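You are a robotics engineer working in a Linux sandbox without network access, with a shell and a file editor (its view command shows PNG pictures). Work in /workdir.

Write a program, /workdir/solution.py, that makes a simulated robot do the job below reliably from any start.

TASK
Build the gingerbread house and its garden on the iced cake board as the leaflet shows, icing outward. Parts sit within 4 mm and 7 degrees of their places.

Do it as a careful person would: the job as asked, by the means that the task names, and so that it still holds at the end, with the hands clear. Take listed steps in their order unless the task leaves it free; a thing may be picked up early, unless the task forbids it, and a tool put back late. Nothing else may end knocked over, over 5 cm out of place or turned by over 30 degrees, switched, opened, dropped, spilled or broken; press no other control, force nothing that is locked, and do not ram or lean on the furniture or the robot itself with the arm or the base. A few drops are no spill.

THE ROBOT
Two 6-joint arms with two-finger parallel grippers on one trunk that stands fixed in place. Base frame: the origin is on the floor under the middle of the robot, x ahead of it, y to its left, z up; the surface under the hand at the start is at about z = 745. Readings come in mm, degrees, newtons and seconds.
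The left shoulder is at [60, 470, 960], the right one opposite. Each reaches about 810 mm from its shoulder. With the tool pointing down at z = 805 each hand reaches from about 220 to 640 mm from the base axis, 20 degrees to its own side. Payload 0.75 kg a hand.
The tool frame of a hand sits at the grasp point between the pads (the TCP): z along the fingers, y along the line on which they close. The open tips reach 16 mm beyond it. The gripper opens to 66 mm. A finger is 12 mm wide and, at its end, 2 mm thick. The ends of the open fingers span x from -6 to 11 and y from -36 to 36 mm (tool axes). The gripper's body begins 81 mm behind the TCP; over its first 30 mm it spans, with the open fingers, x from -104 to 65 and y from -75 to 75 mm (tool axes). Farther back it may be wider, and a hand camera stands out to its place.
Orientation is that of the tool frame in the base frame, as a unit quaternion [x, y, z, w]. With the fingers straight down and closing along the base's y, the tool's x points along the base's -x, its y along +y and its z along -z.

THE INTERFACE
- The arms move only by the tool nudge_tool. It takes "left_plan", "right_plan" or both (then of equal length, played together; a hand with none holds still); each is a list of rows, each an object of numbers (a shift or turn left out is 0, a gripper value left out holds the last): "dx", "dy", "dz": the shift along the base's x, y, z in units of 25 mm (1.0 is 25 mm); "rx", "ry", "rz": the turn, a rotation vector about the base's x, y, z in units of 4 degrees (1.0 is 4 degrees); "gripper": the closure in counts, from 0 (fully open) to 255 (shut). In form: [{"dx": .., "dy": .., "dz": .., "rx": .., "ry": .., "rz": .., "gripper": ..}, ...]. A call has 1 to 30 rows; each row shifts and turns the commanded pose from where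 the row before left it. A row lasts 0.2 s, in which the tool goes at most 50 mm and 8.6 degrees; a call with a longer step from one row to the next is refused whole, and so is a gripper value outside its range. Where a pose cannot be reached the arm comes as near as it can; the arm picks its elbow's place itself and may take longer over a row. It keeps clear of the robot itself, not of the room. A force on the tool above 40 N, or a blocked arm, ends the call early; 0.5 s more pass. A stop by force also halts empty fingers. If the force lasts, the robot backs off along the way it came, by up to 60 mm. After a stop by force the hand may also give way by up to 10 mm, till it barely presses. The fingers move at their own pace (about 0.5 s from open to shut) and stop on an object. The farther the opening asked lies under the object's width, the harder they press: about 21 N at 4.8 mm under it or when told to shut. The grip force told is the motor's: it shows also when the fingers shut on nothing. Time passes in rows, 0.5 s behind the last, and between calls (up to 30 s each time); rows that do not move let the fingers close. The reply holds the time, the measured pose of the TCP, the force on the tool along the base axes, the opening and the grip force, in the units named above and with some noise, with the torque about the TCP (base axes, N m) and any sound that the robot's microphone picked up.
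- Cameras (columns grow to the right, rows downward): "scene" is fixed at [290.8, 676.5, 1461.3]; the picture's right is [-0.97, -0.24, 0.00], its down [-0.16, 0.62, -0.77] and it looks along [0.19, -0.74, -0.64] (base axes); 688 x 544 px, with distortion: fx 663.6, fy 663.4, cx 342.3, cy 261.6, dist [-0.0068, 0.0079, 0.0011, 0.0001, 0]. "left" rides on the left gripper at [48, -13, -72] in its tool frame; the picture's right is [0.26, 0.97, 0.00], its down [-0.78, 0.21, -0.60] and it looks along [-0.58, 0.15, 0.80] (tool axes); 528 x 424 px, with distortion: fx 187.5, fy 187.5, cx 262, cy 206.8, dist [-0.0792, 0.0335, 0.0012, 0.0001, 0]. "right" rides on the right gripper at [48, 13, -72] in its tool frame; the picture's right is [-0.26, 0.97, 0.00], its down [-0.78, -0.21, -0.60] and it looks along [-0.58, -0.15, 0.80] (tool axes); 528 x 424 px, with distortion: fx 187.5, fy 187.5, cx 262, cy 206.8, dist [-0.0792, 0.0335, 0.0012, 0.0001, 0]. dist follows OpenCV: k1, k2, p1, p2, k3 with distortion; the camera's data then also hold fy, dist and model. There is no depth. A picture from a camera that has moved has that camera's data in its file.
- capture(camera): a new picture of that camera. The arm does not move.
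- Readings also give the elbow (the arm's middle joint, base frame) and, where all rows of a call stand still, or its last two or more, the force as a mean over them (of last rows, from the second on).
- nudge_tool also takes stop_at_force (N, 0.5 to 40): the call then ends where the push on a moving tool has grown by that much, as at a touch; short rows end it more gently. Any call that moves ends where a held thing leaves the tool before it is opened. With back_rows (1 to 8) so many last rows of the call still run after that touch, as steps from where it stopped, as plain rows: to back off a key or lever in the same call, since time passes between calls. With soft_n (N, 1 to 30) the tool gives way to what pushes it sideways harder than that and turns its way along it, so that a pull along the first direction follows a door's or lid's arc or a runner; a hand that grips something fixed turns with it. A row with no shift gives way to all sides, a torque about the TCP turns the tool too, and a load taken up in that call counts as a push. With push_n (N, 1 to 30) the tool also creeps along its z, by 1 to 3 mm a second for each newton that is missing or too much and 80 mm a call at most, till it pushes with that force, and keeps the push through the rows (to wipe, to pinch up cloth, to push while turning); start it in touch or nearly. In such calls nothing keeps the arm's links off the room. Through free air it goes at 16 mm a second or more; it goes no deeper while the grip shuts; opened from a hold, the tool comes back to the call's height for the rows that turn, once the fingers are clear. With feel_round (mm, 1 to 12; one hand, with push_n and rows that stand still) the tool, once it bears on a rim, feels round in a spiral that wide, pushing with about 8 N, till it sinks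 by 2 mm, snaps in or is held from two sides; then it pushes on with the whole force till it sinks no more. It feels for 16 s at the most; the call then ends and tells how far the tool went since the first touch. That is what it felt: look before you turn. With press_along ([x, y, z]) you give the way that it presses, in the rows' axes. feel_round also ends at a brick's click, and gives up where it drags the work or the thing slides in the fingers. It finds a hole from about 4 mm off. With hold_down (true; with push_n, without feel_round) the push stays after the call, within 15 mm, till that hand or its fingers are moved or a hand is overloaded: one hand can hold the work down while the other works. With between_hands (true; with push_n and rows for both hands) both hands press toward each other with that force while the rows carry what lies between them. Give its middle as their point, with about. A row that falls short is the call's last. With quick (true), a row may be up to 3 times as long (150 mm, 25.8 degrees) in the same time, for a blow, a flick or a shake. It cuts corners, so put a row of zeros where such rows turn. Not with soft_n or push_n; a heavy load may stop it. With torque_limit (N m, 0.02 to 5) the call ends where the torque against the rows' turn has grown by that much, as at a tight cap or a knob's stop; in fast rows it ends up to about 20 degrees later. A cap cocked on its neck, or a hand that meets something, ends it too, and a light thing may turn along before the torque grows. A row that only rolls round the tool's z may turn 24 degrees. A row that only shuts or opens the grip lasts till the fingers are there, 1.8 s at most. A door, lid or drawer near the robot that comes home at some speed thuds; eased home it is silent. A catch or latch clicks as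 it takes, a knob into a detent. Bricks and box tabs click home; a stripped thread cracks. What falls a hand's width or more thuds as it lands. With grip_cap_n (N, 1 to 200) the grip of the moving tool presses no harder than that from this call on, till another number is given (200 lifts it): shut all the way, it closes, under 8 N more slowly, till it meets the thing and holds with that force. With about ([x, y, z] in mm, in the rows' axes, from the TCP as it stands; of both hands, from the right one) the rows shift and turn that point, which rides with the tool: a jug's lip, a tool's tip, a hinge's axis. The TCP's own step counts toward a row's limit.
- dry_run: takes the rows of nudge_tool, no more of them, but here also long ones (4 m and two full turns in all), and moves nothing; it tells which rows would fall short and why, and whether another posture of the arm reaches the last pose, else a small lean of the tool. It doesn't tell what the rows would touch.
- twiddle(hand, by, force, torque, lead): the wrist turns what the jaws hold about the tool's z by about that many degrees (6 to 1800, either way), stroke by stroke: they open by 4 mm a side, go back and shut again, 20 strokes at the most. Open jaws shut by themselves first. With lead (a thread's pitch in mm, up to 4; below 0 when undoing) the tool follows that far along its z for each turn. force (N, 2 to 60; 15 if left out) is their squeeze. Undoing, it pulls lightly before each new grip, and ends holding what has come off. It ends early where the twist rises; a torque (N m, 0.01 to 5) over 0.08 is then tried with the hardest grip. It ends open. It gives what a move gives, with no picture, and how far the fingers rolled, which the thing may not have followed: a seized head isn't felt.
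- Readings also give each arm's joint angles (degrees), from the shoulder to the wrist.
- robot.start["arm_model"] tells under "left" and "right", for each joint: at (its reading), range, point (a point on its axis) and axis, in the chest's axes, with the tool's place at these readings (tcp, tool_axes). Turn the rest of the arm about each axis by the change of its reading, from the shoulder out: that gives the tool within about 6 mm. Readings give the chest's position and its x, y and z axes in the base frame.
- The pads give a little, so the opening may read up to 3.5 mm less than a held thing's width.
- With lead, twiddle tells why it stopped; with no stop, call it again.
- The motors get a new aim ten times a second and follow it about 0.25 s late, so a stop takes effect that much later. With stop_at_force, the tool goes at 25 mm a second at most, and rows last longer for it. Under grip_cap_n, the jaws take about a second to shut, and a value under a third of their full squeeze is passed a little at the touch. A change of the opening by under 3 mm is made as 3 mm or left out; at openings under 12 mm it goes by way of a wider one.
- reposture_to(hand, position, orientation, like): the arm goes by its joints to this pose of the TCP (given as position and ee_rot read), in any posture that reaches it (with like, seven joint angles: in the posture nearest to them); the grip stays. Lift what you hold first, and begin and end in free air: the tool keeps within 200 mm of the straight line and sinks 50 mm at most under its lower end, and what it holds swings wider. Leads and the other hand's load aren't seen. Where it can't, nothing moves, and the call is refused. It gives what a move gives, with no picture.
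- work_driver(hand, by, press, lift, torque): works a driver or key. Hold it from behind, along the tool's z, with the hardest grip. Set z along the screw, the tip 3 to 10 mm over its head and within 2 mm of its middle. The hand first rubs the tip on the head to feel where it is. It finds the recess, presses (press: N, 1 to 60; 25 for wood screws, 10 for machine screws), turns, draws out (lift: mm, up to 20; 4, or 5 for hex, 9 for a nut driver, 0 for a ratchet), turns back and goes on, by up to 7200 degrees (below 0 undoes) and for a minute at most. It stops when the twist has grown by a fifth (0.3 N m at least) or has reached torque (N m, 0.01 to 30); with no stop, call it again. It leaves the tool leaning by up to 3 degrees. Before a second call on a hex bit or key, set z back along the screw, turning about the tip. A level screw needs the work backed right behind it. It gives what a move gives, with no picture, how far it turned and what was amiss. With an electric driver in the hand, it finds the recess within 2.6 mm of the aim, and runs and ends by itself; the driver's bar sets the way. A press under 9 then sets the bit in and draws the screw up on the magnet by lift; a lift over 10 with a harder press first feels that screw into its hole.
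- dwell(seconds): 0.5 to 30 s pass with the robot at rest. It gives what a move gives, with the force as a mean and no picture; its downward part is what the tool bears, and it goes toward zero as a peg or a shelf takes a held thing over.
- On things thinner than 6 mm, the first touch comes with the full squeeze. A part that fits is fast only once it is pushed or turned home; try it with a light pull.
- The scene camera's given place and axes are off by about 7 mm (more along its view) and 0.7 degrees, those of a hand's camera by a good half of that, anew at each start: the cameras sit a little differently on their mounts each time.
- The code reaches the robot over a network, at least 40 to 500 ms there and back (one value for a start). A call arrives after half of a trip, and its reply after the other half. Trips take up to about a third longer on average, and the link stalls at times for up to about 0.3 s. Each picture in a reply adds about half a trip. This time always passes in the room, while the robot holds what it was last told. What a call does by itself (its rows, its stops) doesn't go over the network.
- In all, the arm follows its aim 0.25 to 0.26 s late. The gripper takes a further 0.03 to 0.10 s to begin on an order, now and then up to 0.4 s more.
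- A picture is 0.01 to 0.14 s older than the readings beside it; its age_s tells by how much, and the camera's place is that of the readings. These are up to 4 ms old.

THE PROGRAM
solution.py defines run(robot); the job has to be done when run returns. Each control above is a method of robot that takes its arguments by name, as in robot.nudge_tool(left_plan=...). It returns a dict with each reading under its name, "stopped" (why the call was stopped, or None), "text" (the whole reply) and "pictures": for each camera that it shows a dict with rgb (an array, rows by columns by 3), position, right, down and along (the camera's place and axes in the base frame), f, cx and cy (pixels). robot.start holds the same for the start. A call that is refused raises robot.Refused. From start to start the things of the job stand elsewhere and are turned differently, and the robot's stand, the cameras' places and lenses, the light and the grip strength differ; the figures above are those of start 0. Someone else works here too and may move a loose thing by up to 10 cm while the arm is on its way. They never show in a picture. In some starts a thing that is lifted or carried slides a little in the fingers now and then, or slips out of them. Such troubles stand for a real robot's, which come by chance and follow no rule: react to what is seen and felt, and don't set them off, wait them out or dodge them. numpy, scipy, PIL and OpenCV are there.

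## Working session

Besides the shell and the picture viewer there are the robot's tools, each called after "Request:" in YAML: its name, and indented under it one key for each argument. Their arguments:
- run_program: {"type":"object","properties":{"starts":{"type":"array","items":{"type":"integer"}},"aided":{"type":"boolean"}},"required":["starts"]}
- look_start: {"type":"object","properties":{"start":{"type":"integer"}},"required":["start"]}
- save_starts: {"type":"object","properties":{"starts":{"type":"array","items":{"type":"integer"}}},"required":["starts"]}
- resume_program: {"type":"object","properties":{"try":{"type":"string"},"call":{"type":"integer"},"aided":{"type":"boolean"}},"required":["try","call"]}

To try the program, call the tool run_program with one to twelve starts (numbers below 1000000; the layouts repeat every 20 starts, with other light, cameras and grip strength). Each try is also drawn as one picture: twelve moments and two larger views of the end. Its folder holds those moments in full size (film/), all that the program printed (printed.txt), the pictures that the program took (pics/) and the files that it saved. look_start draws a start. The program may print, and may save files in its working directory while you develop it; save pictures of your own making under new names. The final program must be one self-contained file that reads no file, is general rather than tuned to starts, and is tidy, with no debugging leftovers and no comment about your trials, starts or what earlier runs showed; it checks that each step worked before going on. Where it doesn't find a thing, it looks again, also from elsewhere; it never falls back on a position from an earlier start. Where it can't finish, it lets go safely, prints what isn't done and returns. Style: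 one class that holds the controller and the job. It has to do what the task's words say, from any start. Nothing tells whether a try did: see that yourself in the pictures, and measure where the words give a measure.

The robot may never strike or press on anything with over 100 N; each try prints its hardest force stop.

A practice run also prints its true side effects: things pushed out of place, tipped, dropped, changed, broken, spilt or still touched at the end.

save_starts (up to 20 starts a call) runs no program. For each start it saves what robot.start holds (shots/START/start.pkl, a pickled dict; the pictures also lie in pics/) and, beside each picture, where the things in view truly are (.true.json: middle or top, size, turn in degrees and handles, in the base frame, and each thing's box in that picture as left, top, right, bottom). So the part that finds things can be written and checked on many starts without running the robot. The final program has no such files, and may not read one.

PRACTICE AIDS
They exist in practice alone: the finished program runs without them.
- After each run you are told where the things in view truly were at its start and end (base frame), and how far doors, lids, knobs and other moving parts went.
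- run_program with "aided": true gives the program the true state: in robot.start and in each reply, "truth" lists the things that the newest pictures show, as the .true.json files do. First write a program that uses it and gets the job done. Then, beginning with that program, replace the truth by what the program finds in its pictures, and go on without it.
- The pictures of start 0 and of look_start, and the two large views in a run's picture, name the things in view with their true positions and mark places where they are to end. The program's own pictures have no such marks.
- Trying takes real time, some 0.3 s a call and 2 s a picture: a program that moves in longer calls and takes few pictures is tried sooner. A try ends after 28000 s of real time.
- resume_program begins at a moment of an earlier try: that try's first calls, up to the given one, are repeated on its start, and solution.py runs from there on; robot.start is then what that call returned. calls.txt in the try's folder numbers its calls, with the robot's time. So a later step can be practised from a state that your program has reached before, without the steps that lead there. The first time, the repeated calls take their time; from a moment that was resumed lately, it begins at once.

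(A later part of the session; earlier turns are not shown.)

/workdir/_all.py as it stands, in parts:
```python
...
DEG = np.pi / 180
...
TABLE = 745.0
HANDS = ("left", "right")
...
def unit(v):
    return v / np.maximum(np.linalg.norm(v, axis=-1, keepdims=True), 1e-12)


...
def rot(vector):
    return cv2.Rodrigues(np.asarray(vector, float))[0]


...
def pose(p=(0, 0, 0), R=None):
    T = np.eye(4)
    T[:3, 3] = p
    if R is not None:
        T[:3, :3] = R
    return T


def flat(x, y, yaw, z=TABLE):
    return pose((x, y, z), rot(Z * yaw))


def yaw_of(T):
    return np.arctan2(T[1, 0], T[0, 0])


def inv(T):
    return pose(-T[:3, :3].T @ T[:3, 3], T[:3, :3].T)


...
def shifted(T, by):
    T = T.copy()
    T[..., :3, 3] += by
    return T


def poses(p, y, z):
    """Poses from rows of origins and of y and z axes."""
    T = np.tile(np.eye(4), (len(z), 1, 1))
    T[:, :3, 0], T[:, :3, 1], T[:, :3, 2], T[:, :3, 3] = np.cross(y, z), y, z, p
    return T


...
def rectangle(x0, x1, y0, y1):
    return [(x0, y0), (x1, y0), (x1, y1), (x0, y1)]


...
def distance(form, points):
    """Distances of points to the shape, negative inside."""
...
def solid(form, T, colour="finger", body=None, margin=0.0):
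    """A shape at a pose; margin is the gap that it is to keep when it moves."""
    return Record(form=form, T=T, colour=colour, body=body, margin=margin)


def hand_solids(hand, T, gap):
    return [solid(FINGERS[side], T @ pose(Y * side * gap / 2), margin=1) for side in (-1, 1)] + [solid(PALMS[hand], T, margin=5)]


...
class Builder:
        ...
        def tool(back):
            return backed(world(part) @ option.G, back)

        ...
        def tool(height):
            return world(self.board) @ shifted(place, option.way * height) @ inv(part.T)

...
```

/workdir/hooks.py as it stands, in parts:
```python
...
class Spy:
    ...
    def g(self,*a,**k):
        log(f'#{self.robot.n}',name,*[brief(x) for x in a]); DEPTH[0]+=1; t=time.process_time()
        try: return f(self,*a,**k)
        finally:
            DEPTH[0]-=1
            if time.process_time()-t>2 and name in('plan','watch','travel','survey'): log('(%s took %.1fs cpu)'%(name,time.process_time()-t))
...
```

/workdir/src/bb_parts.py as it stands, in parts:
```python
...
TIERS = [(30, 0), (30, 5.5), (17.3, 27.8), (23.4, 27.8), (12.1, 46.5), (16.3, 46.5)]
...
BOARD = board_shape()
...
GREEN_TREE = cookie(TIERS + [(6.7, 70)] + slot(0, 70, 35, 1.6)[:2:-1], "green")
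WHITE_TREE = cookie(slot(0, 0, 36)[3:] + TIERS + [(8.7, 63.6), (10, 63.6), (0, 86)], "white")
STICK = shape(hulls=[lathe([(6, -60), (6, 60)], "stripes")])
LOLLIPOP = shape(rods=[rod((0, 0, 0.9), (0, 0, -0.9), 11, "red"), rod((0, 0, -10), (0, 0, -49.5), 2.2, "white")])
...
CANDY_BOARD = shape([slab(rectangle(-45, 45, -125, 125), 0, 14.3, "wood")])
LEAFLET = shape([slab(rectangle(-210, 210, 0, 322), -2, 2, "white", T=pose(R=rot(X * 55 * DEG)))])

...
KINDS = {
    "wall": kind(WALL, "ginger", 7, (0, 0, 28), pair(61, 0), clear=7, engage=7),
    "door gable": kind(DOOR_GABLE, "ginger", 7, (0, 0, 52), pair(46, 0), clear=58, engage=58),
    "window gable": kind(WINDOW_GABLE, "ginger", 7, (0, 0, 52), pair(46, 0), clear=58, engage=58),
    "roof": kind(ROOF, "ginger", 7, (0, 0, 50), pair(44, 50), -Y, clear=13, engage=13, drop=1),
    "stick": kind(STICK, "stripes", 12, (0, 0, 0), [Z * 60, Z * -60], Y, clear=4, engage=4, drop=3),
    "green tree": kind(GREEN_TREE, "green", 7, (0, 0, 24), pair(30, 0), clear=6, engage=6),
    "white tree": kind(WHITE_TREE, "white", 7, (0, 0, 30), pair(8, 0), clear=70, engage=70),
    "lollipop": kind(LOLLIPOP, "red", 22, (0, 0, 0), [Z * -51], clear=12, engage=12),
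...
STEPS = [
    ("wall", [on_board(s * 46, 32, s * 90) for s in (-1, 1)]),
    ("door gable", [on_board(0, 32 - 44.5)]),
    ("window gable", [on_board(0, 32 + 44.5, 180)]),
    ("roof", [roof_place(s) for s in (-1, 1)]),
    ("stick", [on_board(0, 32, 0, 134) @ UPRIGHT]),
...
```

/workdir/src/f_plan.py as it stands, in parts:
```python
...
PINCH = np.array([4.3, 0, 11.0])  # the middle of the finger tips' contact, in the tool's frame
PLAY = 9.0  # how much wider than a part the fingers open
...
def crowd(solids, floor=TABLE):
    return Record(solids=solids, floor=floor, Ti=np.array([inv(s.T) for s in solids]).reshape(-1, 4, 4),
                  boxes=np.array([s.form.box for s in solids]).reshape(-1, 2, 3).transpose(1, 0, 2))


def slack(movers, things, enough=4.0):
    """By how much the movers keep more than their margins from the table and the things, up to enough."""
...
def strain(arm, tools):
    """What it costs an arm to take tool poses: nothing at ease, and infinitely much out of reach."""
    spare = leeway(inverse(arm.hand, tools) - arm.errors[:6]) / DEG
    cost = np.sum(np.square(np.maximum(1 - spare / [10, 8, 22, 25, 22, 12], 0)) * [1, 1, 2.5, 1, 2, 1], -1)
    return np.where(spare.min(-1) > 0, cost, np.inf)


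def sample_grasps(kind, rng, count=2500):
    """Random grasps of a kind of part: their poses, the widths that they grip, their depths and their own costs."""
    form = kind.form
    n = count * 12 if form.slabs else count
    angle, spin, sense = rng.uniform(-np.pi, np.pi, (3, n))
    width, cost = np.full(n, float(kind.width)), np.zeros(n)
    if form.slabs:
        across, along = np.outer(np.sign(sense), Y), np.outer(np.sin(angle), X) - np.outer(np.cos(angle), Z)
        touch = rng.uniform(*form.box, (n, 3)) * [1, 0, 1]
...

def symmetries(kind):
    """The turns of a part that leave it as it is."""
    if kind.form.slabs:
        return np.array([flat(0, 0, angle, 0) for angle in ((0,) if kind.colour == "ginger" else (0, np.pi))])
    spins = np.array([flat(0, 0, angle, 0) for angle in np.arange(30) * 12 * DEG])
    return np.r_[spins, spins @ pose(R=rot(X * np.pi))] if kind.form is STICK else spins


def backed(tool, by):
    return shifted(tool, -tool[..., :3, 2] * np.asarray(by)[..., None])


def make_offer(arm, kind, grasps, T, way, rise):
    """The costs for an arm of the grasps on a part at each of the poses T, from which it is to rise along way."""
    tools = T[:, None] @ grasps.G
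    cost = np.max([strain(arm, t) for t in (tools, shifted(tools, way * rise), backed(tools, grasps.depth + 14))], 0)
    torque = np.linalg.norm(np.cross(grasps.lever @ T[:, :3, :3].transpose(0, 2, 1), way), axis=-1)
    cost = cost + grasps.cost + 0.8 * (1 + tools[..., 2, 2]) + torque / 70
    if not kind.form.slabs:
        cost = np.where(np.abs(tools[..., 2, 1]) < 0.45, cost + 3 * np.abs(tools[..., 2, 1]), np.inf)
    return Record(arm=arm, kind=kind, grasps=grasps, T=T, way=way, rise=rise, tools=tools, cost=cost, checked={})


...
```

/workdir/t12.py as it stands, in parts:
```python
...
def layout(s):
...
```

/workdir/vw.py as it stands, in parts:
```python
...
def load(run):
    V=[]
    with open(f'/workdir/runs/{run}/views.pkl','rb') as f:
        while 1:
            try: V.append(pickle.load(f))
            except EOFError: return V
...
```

```bash
cd /workdir && sed -i "s/glob.glob('runs\/011\*\/D.pkl')/sys.argv[1:]/" t19.py && python t19.py runs/012_start5/D.pkl runs/012_start16/D.pkl; python - <<'EOF'
import pickle,numpy as np
np.set_printoptions(precision=2,suppress=True,linewidth=190)
D=pickle.load(open('/workdir/runs/012_start9/D.pkl','rb'))
for k in dict.fromkeys(x[0] for x in D):
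    q=np.array([x[2] for x in D if x[0]==k]); F=np.array([x[3] for x in D if x[0]==k]); t=[x[1] for x in D if x[0]==k]
    print(k,'dt %.2f'%np.diff(t).mean(),'alt',(q[2::2].mean(0)-q[1::2].mean(0)),'sd',np.r_[q[2::2]-q[2::2].mean(0),q[1::2]-q[1::2].mean(0)].std(0)*1.2,'Fsd %.1f'%np.r_[F[2::2]-F[2::2].mean(0),F[1::2]-F[1::2].mean(0)][:,0].std())
EOF
```

```text
True 0 16 lat med 0.84 p90 1.24 max 2.26 | z mean -0.39 sd 1.38 used [0.75 0.94 1.   0.94 0.88 0.88]
True 1 13 lat med 0.79 p90 1.11 max 2.12 | z mean 0.20 sd 1.70 used [0.15 0.69 0.62 0.38 0.62 0.54]
True 2 8 lat med 0.64 p90 1.22 max 1.98 | z mean 0.26 sd 0.83 used [0.   0.5  0.5  0.38 0.38 0.62]
True 3 5 lat med 0.70 p90 1.34 max 1.36 | z mean 0.59 sd 0.74 used [0.4 0.6 0.8 0.4 0.8 0.4]
True 4 3 lat med 0.85 p90 0.92 max 0.94 | z mean -0.79 sd 0.39 used [0.33 0.67 0.67 0.33 0.33 0.33]
True 10 16 lat med 0.79 p90 1.74 max 3.03 | z mean -0.06 sd 1.90 used [0.25 1.   0.62 0.38 0.5  0.5 ]
True 11 16 lat med 0.62 p90 0.99 max 2.44 | z mean -0.05 sd 1.03 used [0.31 0.94 0.62 0.62 0.62 0.69]
False 0 32 lat med 0.90 p90 1.71 max 2.03 | z mean -0.06 sd 1.07 used [0.75 0.84 0.88 0.72 0.75 0.78]
False 1 22 lat med 0.62 p90 1.25 max 2.14 | z mean 0.22 sd 0.77 used [0.14 0.77 0.82 0.45 0.73 0.41]
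False 2 10 lat med 0.68 p90 1.00 max 1.01 | z mean -0.14 sd 1.18 used [0.2 0.6 0.7 0.5 0.5 0.7]
False 3 6 lat med 0.92 p90 1.06 max 1.08 | z mean -0.71 sd 0.59 used [0.17 0.5  0.67 0.33 0.5  0.33]
False 4 6 lat med 0.79 p90 1.54 max 2.14 | z mean -0.34 sd 0.50 used [0.17 0.83 0.5  0.67 0.5  0.5 ]
False 10 32 lat med 0.75 p90 1.32 max 2.36 | z mean 0.21 sd 1.01 used [0.12 0.97 0.69 0.22 0.56 0.34]
False 11 32 lat med 0.89 p90 1.20 max 1.75 | z mean 0.15 sd 1.18 used [0.19 1.   0.78 0.34 0.81 0.38]
0 31 miss sd 0.068 static 0.068 fit 0.067 [ 0.02  0.   -0.01  0.    0.01  0.07] L 0.0 0.0 unused sd 0.023
1 156 miss sd 0.137 static 0.134 fit 0.124 [ 0.31 -0.25  0.17 -0.13 -0.06  0.07] L 0.92 1.26 unused sd 0.046
2 138 miss sd 0.248 static 0.256 fit 0.209 [-0.09  0.19  0.54 -0.75 -0.16  0.2 ] L 0.52 0.7 unused sd 0.084
3 82 miss sd 0.397 static 0.394 fit 0.379 [ 0.07  0.05 -0.09  1.2  -0.17  0.23] L -0.12 0.1 unused sd 0.324
4 122 miss sd 0.248 static 0.251 fit 0.226 [ 0.02 -1.85 -0.07  0.05 -0.09  0.23] L -0.05 0.13 unused sd 0.110
5 104 miss sd 0.357 static 0.360 fit 0.347 [-0.05 -0.   -0.04 -0.   -0.12  0.27] L -0.0 0.0 unused sd 0.348
('rep', 1, 0.02) dt 0.80 alt [-0.   -0.   -0.    0.    0.01  0.  ] sd [0.01 0.02 0.01 0.01 0.01 0.03] Fsd 1.0
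('rep', 1, 0.1) dt 0.80 alt [ 0.01 -0.01  0.01  0.   -0.    0.  ] sd [0.01 0.01 0.03 0.04 0.06 0.01] Fsd 2.9
('rep', 1, 0.5) dt 0.81 alt [ 0.01 -0.02 -0.01 -0.06 -0.11  0.04] sd [0.01 0.01 0.07 0.08 0.16 0.03] Fsd 5.0
('rep', 1, 1.0) dt 0.83 alt [-0.   -0.04 -0.02  0.03 -0.07  0.01] sd [0.01 0.04 0.03 0.12 0.09 0.03] Fsd 3.2
('rep', 1, 1.6) dt 0.86 alt [ 0.02  0.5  -0.01 -0.14 -0.02 -0.  ] sd [0.01 0.12 0.08 0.12 0.13 0.02] Fsd 3.5
('rep', 0, 0.5) dt 0.81 alt [ 0.72 -0.03  0.07  0.08  0.01  0.13] sd [0.05 0.02 0.03 0.13 0.03 0.08] Fsd 1.4
('rep', 5, 0.6) dt 0.80 alt [-0.01  0.02 -0.03  0.04  0.03  0.49] sd [0.02 0.02 0.05 0.07 0.04 0.09] Fsd 1.2
('rep', 5, 0.1) dt 0.80 alt [-0. -0. -0.  0.  0.  0.] sd [0. 0. 0. 0. 0. 0.] Fsd 0.4
('rep', 4, 0.6) dt 0.81 alt [-0.01  0.    0.   -0.02  0.61 -0.02] sd [0.01 0.01 0.03 0.08 0.17 0.15] Fsd 3.9
('rep', 2, 0.7) dt 0.81 alt [-0.01 -0.07  0.69 -0.07 -0.15  0.02] sd [0.03 0.01 0.25 0.11 0.22 0.05] Fsd 1.5
('nudge', 1, 0.02) dt 0.81 alt [ 0.   -0.01  0.16  0.   -0.05  0.  ] sd [0.01 0.02 0.25 0.01 0.11 0.01] Fsd 5.0
('nudge', 1, 0.1) dt 0.80 alt [ 0.   -0.01  0.04 -0.01 -0.03 -0.  ] sd [0.01 0.01 0.07 0.02 0.06 0.01] Fsd 3.9
('nudge', 1, 0.5) dt 0.81 alt [ 0.01 -0.02 -0.01 -0.09 -0.02 -0.01] sd [0.04 0.02 0.06 0.08 0.04 0.06] Fsd 2.8
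('nudge', 1, 1.0) dt 0.84 alt [ 0.02  0.02 -0.04 -0.01  0.01  0.02] sd [0.06 0.13 0.13 0.06 0.13 0.01] Fsd 4.9
('nudge', 1, 1.6) dt 0.84 alt [ 0.01  0.58  0.07 -0.01 -0.13  0.02] sd [0.02 0.27 0.52 0.06 0.4  0.07] Fsd 5.7
('nudge', 0, 0.5) dt 0.83 alt [ 0.57 -0.09  0.29  0.11 -0.24  0.01] sd [0.08 0.03 0.23 0.09 0.07 0.05] Fsd 6.7
('nudge', 5, 0.6) dt 0.80 alt [ 0.   -0.    0.01  0.   -0.05  0.63] sd [0.02 0.02 0.14 0.03 0.1  0.11] Fsd 6.0
('nudge', 5, 0.1) dt 0.79 alt [ 0.01  0.   -0.   -0.02 -0.01  0.01] sd [0.01 0.06 0.16 0.04 0.09 0.02] Fsd 1.2
('nudge', 4, 0.6) dt 0.86 alt [ 0.01 -0.04  0.22 -0.08  0.24  0.1 ] sd [0.03 0.02 0.27 0.11 0.21 0.15] Fsd 5.5
('nudge', 2, 0.7) dt 0.80 alt [ 0.   -0.11  0.62 -0.03 -0.08 -0.02] sd [0.02 0.02 0.18 0.07 0.07 0.03] Fsd 1.2
```

```bash
cd /workdir
python - <<'EOF'
p='/workdir/src/f_plan.py'; s=open(p).read()
a=s.index('def sample_grasps'); b=s.index('def symmetries')
s=s[:a]+'''def grasp_set(kind, touch, across, along, width, depth, cost):
    """Grasps that touch there, close across and point along; each has a width, a depth to back out of and a cost."""
    G, ones = poses(touch, across, along) @ pose(-PINCH), np.ones(len(along))
    lever = G[:, :3, :3] @ PINCH + G[:, :3, 3] - kind.centre
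    return Record(G=G, width=width * ones, depth=depth * ones, lever=lever, cost=cost + np.linalg.norm(lever, axis=1) / 120)


def chosen(grasps, keep):
    return Record(**{name: values[keep] for name, values in vars(grasps).items()})


def signs(rng, count):
    return rng.choice((-1.0, 1.0), (count, 1))


def face_grasps(kind, rng, count):
    def within(x, z):
        return distance(kind.form, grasps.G[:, :3, :3] @ (x, 0, z) + grasps.G[:, :3, 3]) < -1

    along = unit(rng.normal(size=(12 * count, 3)) * [1, 0, 1])
    grasps = grasp_set(kind, rng.uniform(*kind.form.box, along.shape) * [1, 0, 1], signs(rng, len(along)) * Y, along, kind.width, 0, 0)
    grasps = chosen(grasps, within(4, 15) & ~within(4, -40))
    grasps = chosen(grasps, np.flatnonzero(within(-0.5, 14) & within(9, 14) & within(4, 7))[:count])
    inner = np.array([within(x, z) for z in range(-35, 6, 5) for x in (0.2 * z - 4, 12 - 0.2 * z)])
    grasps.depth = 55.0 - 5 * (np.argmax(np.r_[inner, np.ones((1, len(grasps.G)))], 0) // 2)
    grasps.cost += 0.12 * np.sum(~inner[-6:], 0) + grasps.depth / 100
    return grasps


def sample_grasps(kind, rng, count=2500):
    """Random grasps of a kind of part."""
    if kind.form.slabs:
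        faces = face_grasps(kind, rng, count)
        if kind.form not in (GREEN_TREE, WHITE_TREE):
            return faces
        lean = rng.uniform(-1.35, 1.35, (count // 8, 1))
        tiers = grasp_set(kind, Z * TIERS[-1][1], signs(rng, len(lean)) * X, np.sin(lean) * Y - np.cos(lean) * Z, 2 * TIERS[-1][0], 16, 1.2)
        return Record(**{name: np.r_[values, vars(tiers)[name]] for name, values in vars(faces).items()})
    across = unit(rng.normal(size=(count, 3)) * [1, 1, 0.55 if kind.form is LOLLIPOP else 0])
    side = unit(np.cross(across, Z))
    if kind.form is STICK:
        lean = rng.uniform(-1, 1, (count, 1))
        along = side * np.cos(lean) + Z * np.sin(lean)
        return grasp_set(kind, rng.uniform(-45, 45, (count, 1)) * Z - along * 1.5, across, along, kind.width, 6 / np.cos(lean[:, 0]) + 8, 0)
    lean = rng.uniform(-1.6, 1.6, (count, 1))
    along = side * np.sin(lean) + np.cross(side, across) * -np.cos(lean)
    grasps = grasp_set(kind, kind.centre + along * 0.5, across, along, kind.width, 16, np.square(across[:, 2]) * 2)
    return chosen(grasps, np.abs(across[:, 2]) < 0.72)


'''.replace("kind.form not in (GREEN_TREE, WHITE_TREE)",'kind.colour == "ginger"')+s[b:]
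s=s.replace('''    if not kind.form.slabs:
        cost = np.where(np.abs(tools[..., 2, 1]) < 0.45, cost + 3 * np.abs(tools[..., 2, 1]), np.inf)
''','''    lowest = np.min([tools[..., 2, :] @ (x, y, z, 1) for x, z in ((0, 15), (9, 15)) for y in (-13, 13)]
                    + [tools[..., 2, :] @ (x, y, -81, 1) for x in (-24, 24) for y in (-75, 75)], 0)
    cost = np.where(lowest > TABLE + 1, cost, np.inf)
''')
open(p,'w').write(s)
p='/workdir/src/bb_parts.py'; s=open(p).read()
s=s.replace('rectangle(-210, 210, 0, 322), -2, 2, "white", T=pose(R=rot(X * 55 * DEG))','rectangle(-212, 212, 0, 300), -2, 2, "white", T=pose(R=rot(X * 60 * DEG))')
s=s.replace('clear=58, engage=58','clear=58, engage=30').replace('clear=70, engage=70','clear=70, engage=35')
open(p,'w').write(s)
EOF
cat > t20.py <<'EOF'
from t12 import *
rng=np.random.default_rng(0); arms={h:Record(hand=h,errors=np.zeros(12)) for h in HANDS}
# free tool poses per place, in the board frame
B0=flat(0,0,0,758); built=[solid(BOARD,B0)]; F=[]
for name,places in STEPS:
    kind=KINDS[name]
    for k,place in enumerate(places):
        t0=time.time(); g=sample_grasps(kind,rng); way=place[:3,:3]@kind.way; T=B0@shifted(place,way*kind.drop)@symmetries(kind)
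        others=[solid(kind.form,B0@p) for p in places if p is not place]; things=crowd(built+others); ok={h:[] for h in HANDS}
        for _ in range(700):
            t,i=rng.integers(len(T)),rng.integers(len(g.G)); tool=T[t]@g.G[i]
            if tool[2,2]>0.3: continue
            for h in HANDS:
                if all(slack(hand_solids(h,P,g.width[i]+PLAY),things,1)>0 for P in (tool,backed(tool,g.depth[i]+14),shifted(tool,way*(kind.clear+10)))): ok[h].append((inv(B0)@tool,g.cost[i]))
        F.append((name,k,ok)); print(name,k,[len(v) for v in ok.values()],'%.1fs'%(time.time()-t0))
    built+=[solid(kind.form,B0@p) for p in places]
pickle.dump(F,open('F.pkl','wb'))
EOF
OMP_NUM_THREADS=1 python t20.py
cat > t21.py <<'EOF'
from t12 import *
arms={h:Record(hand=h,errors=np.zeros(12)) for h in HANDS}; F=pickle.load(open('F.pkl','rb'))
F=[(n,k,{h:(np.array([x[0] for x in v]),np.array([x[1] for x in v])) for h,v in ok.items()}) for n,k,ok in F]
def costs(B): return [min((strain(arms[h],B@T)+c).min() for h,(T,c) in ok.items()) for n,k,ok in F]
print(' '*16,' '.join('%4s'%(n[:2]+n[-1]) for n,k,_ in F))
for s in range(20):
    B=layout(s)[0]
    for d in (0,45,90,135,180):
        c=costs(shifted(B,-X*d)); print('%2d %4.0f %4.0f %4.0f'%(s,B[0,3]-d,B[1,3],yaw_of(B)/DEG),' '.join('%4.1f'%x for x in c))
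        if max(c)<2.3: break
EOF
OMP_NUM_THREADS=1 python t21.py
```

```text
wall 0 [250, 249] 0.5s
wall 1 [262, 262] 0.5s
door gable 0 [231, 231] 0.6s
window gable 0 [235, 235] 0.7s
roof 0 [21, 21] 1.3s
roof 1 [19, 19] 1.3s
stick 0 [61, 61] 1.0s
green tree 0 [116, 116] 1.3s
green tree 1 [142, 142] 1.2s
white tree 0 [56, 56] 1.5s
white tree 1 [69, 69] 1.3s
lollipop 0 [100, 98] 2.5s
lollipop 1 [70, 81] 2.6s
red gumdrop 0 [159, 161] 2.3s
yellow gumdrop 0 [115, 115] 2.4s
green gumdrop 0 [189, 191] 1.8s
                  wal  wal  doe  wie  rof  rof  stk  gre  gre  whe  whe  lop  lop  rep  yep  grp
 0  506  -51   -4  0.4  0.4  0.6  0.6  1.1  1.2  0.1  0.3  inf  0.6  inf  0.0  0.0  0.0  0.0  0.0
 0  461  -51   -4  0.4  0.4  0.6  0.6  1.1  1.1  0.0  0.3  1.4  0.8  0.8  0.0  0.0  0.0  0.0  0.0
 1  452   55 -180  0.4  0.4  0.6  0.6  1.1  1.1  0.0  1.4  0.4  0.7  0.7  0.0  0.0  0.0  0.0  0.0
 2  513  -57  -99  0.6  0.4  0.6  0.6  1.1  1.1  0.0  0.3  0.4  0.6  0.7  0.0  0.0  0.0  0.0  0.0
 3  488 -112  -90  0.4  0.4  0.6  0.6  1.1  1.1  0.0  0.3  0.4  0.6  0.7  0.0  0.0  0.0  0.0  0.0
 4  448   34   86  0.4  0.4  0.6  0.6  1.1  1.1  0.0  0.3  0.4  0.8  0.9  0.7  inf  0.0  inf  0.0
 4  403   34   86  0.4  0.4  0.6  0.6  1.1  1.1  0.0  0.3  0.4  0.8  0.7  0.4  0.7  0.0  0.8  0.0
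 5  452   86 -167  0.4  0.4  0.6  0.6  1.1  1.1  0.0  1.1  0.4  0.6  0.8  0.0  0.0  0.0  0.0  0.0
 6  434  -19    8  0.4  0.4  0.6  0.6  1.1  1.1  0.0  0.3  2.6  0.6  1.9  0.0  0.0  0.0  0.0  0.0
 6  389  -19    8  0.4  0.4  0.6  0.6  1.1  1.1  0.0  0.3  1.4  0.8  0.7  0.0  0.0  0.0  0.0  0.0
 7  502  -19  -30  0.5  0.5  0.6  0.6  1.1  1.2  0.1  0.3  1.4  0.8  0.7  0.0  0.0  0.0  0.0  0.0
 8  534   25   91  0.5  0.4  0.6  0.6  1.1  1.1  0.0  0.4  0.4  0.8  0.9  inf  inf  inf  inf  inf
 8  489   25   91  0.4  0.4  0.6  0.6  1.1  1.1  0.0  0.3  0.4  0.8  0.9  inf  inf  inf  inf  0.0
 8  444   25   91  0.4  0.4  0.6  0.6  1.1  1.1  0.0  0.3  0.4  0.8  0.9  0.8  inf  0.0  inf  0.0
 8  399   25   91  0.4  0.4  0.6  0.6  1.1  1.1  0.0  0.3  0.4  0.8  0.7  0.4  0.0  0.0  0.1  0.0
 9  431   -3    2  0.4  0.4  0.6  0.6  1.1  1.1  0.0  0.3  1.5  0.7  0.9  0.0  0.0  0.0  0.0  0.0
10  482   63 -178  0.5  0.4  0.6  0.6  1.1  1.1  0.0  1.6  0.4  1.3  0.7  0.0  0.0  0.0  0.0  0.0
11  503   12  -87  0.4  0.4  0.6  0.6  1.1  1.1  0.2  0.3  0.4  0.6  0.7  0.0  0.0  0.0  0.0  0.0
12  444  -25  104  0.4  0.4  0.6  0.6  1.1  1.1  0.0  0.3  0.4  0.8  0.8  2.5  inf  0.5  inf  0.0
12  399  -25  104  0.4  0.4  0.6  0.6  1.1  1.1  0.0  0.3  0.4  0.8  0.7  0.7  0.0  0.0  0.0  0.0
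13  429  -84  169  0.4  0.4  0.6  0.6  1.1  1.1  0.0  1.4  0.4  0.8  0.7  0.0  0.0  0.0  0.0  0.0
14  582  -45   88  0.4  0.7  0.7  0.6  1.1  1.2  0.0  0.4  1.5  0.8  inf  inf  inf  inf  inf  inf
14  537  -45   88  0.4  0.5  0.6  0.6  1.1  1.1  0.0  0.3  0.6  0.8  1.3  inf  inf  inf  inf  inf
14  492  -45   88  0.4  0.5  0.6  0.6  1.1  1.1  0.0  0.3  0.4  0.8  0.9  0.7  inf  0.0  inf  inf
14  447  -45   88  0.4  0.4  0.6  0.6  1.1  1.1  0.0  0.3  0.4  0.8  0.9  0.4  inf  0.0  inf  0.1
14  402  -45   88  0.4  0.4  0.6  0.6  1.1  1.1  0.0  0.3  0.4  0.6  0.9  0.1  inf  0.0  0.0  0.0
15  531  -94   90  0.4  0.4  0.6  0.6  1.1  1.1  0.0  0.3  0.8  0.8  1.4  inf  inf  0.5  inf  inf
15  486  -94   90  0.4  0.4  0.6  0.6  1.1  1.1  0.0  0.3  0.4  0.8  1.3  0.7  inf  0.0  inf  inf
15  441  -94   90  0.4  0.4  0.6  0.6  1.1  1.1  0.0  0.3  0.4  0.7  0.9  0.2  inf  0.0  0.1  0.7
15  396  -94   90  0.4  0.4  0.6  0.6  1.1  1.1  0.0  0.3  0.4  0.6  0.9  0.0  0.5  0.0  0.0  0.0
16  480   22  164  0.4  0.4  0.6  0.6  1.1  1.1  0.0  inf  0.4  inf  0.7  0.0  0.0  0.0  0.0  0.0
16  435   22  164  0.4  0.4  0.6  0.6  1.1  1.1  0.0  1.6  0.4  inf  0.7  0.0  0.0  0.0  0.0  0.0
16  390   22  164  0.4  0.4  0.6  0.6  1.1  1.1  0.0  1.4  0.4  0.8  0.7  0.0  0.0  0.0  0.0  0.0
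17  484   46 -122  0.5  0.5  0.6  0.6  1.1  1.2  0.0  0.3  0.4  1.1  0.7  0.0  0.0  0.0  0.0  0.0
18  510 -134  -88  0.4  0.4  0.6  0.6  1.1  1.1  0.0  0.4  0.4  0.6  0.7  0.0  0.0  0.0  0.0  0.0
19  447   30  108  0.4  0.4  0.6  0.6  1.1  1.1  0.0  0.3  0.4  0.8  0.7  1.7  0.0  inf  0.0  0.0
19  402   30  108  0.4  0.4  0.6  0.6  1.1  1.1  0.0  0.3  0.4  0.8  0.7  0.3  0.0  0.3  0.0  0.0
```

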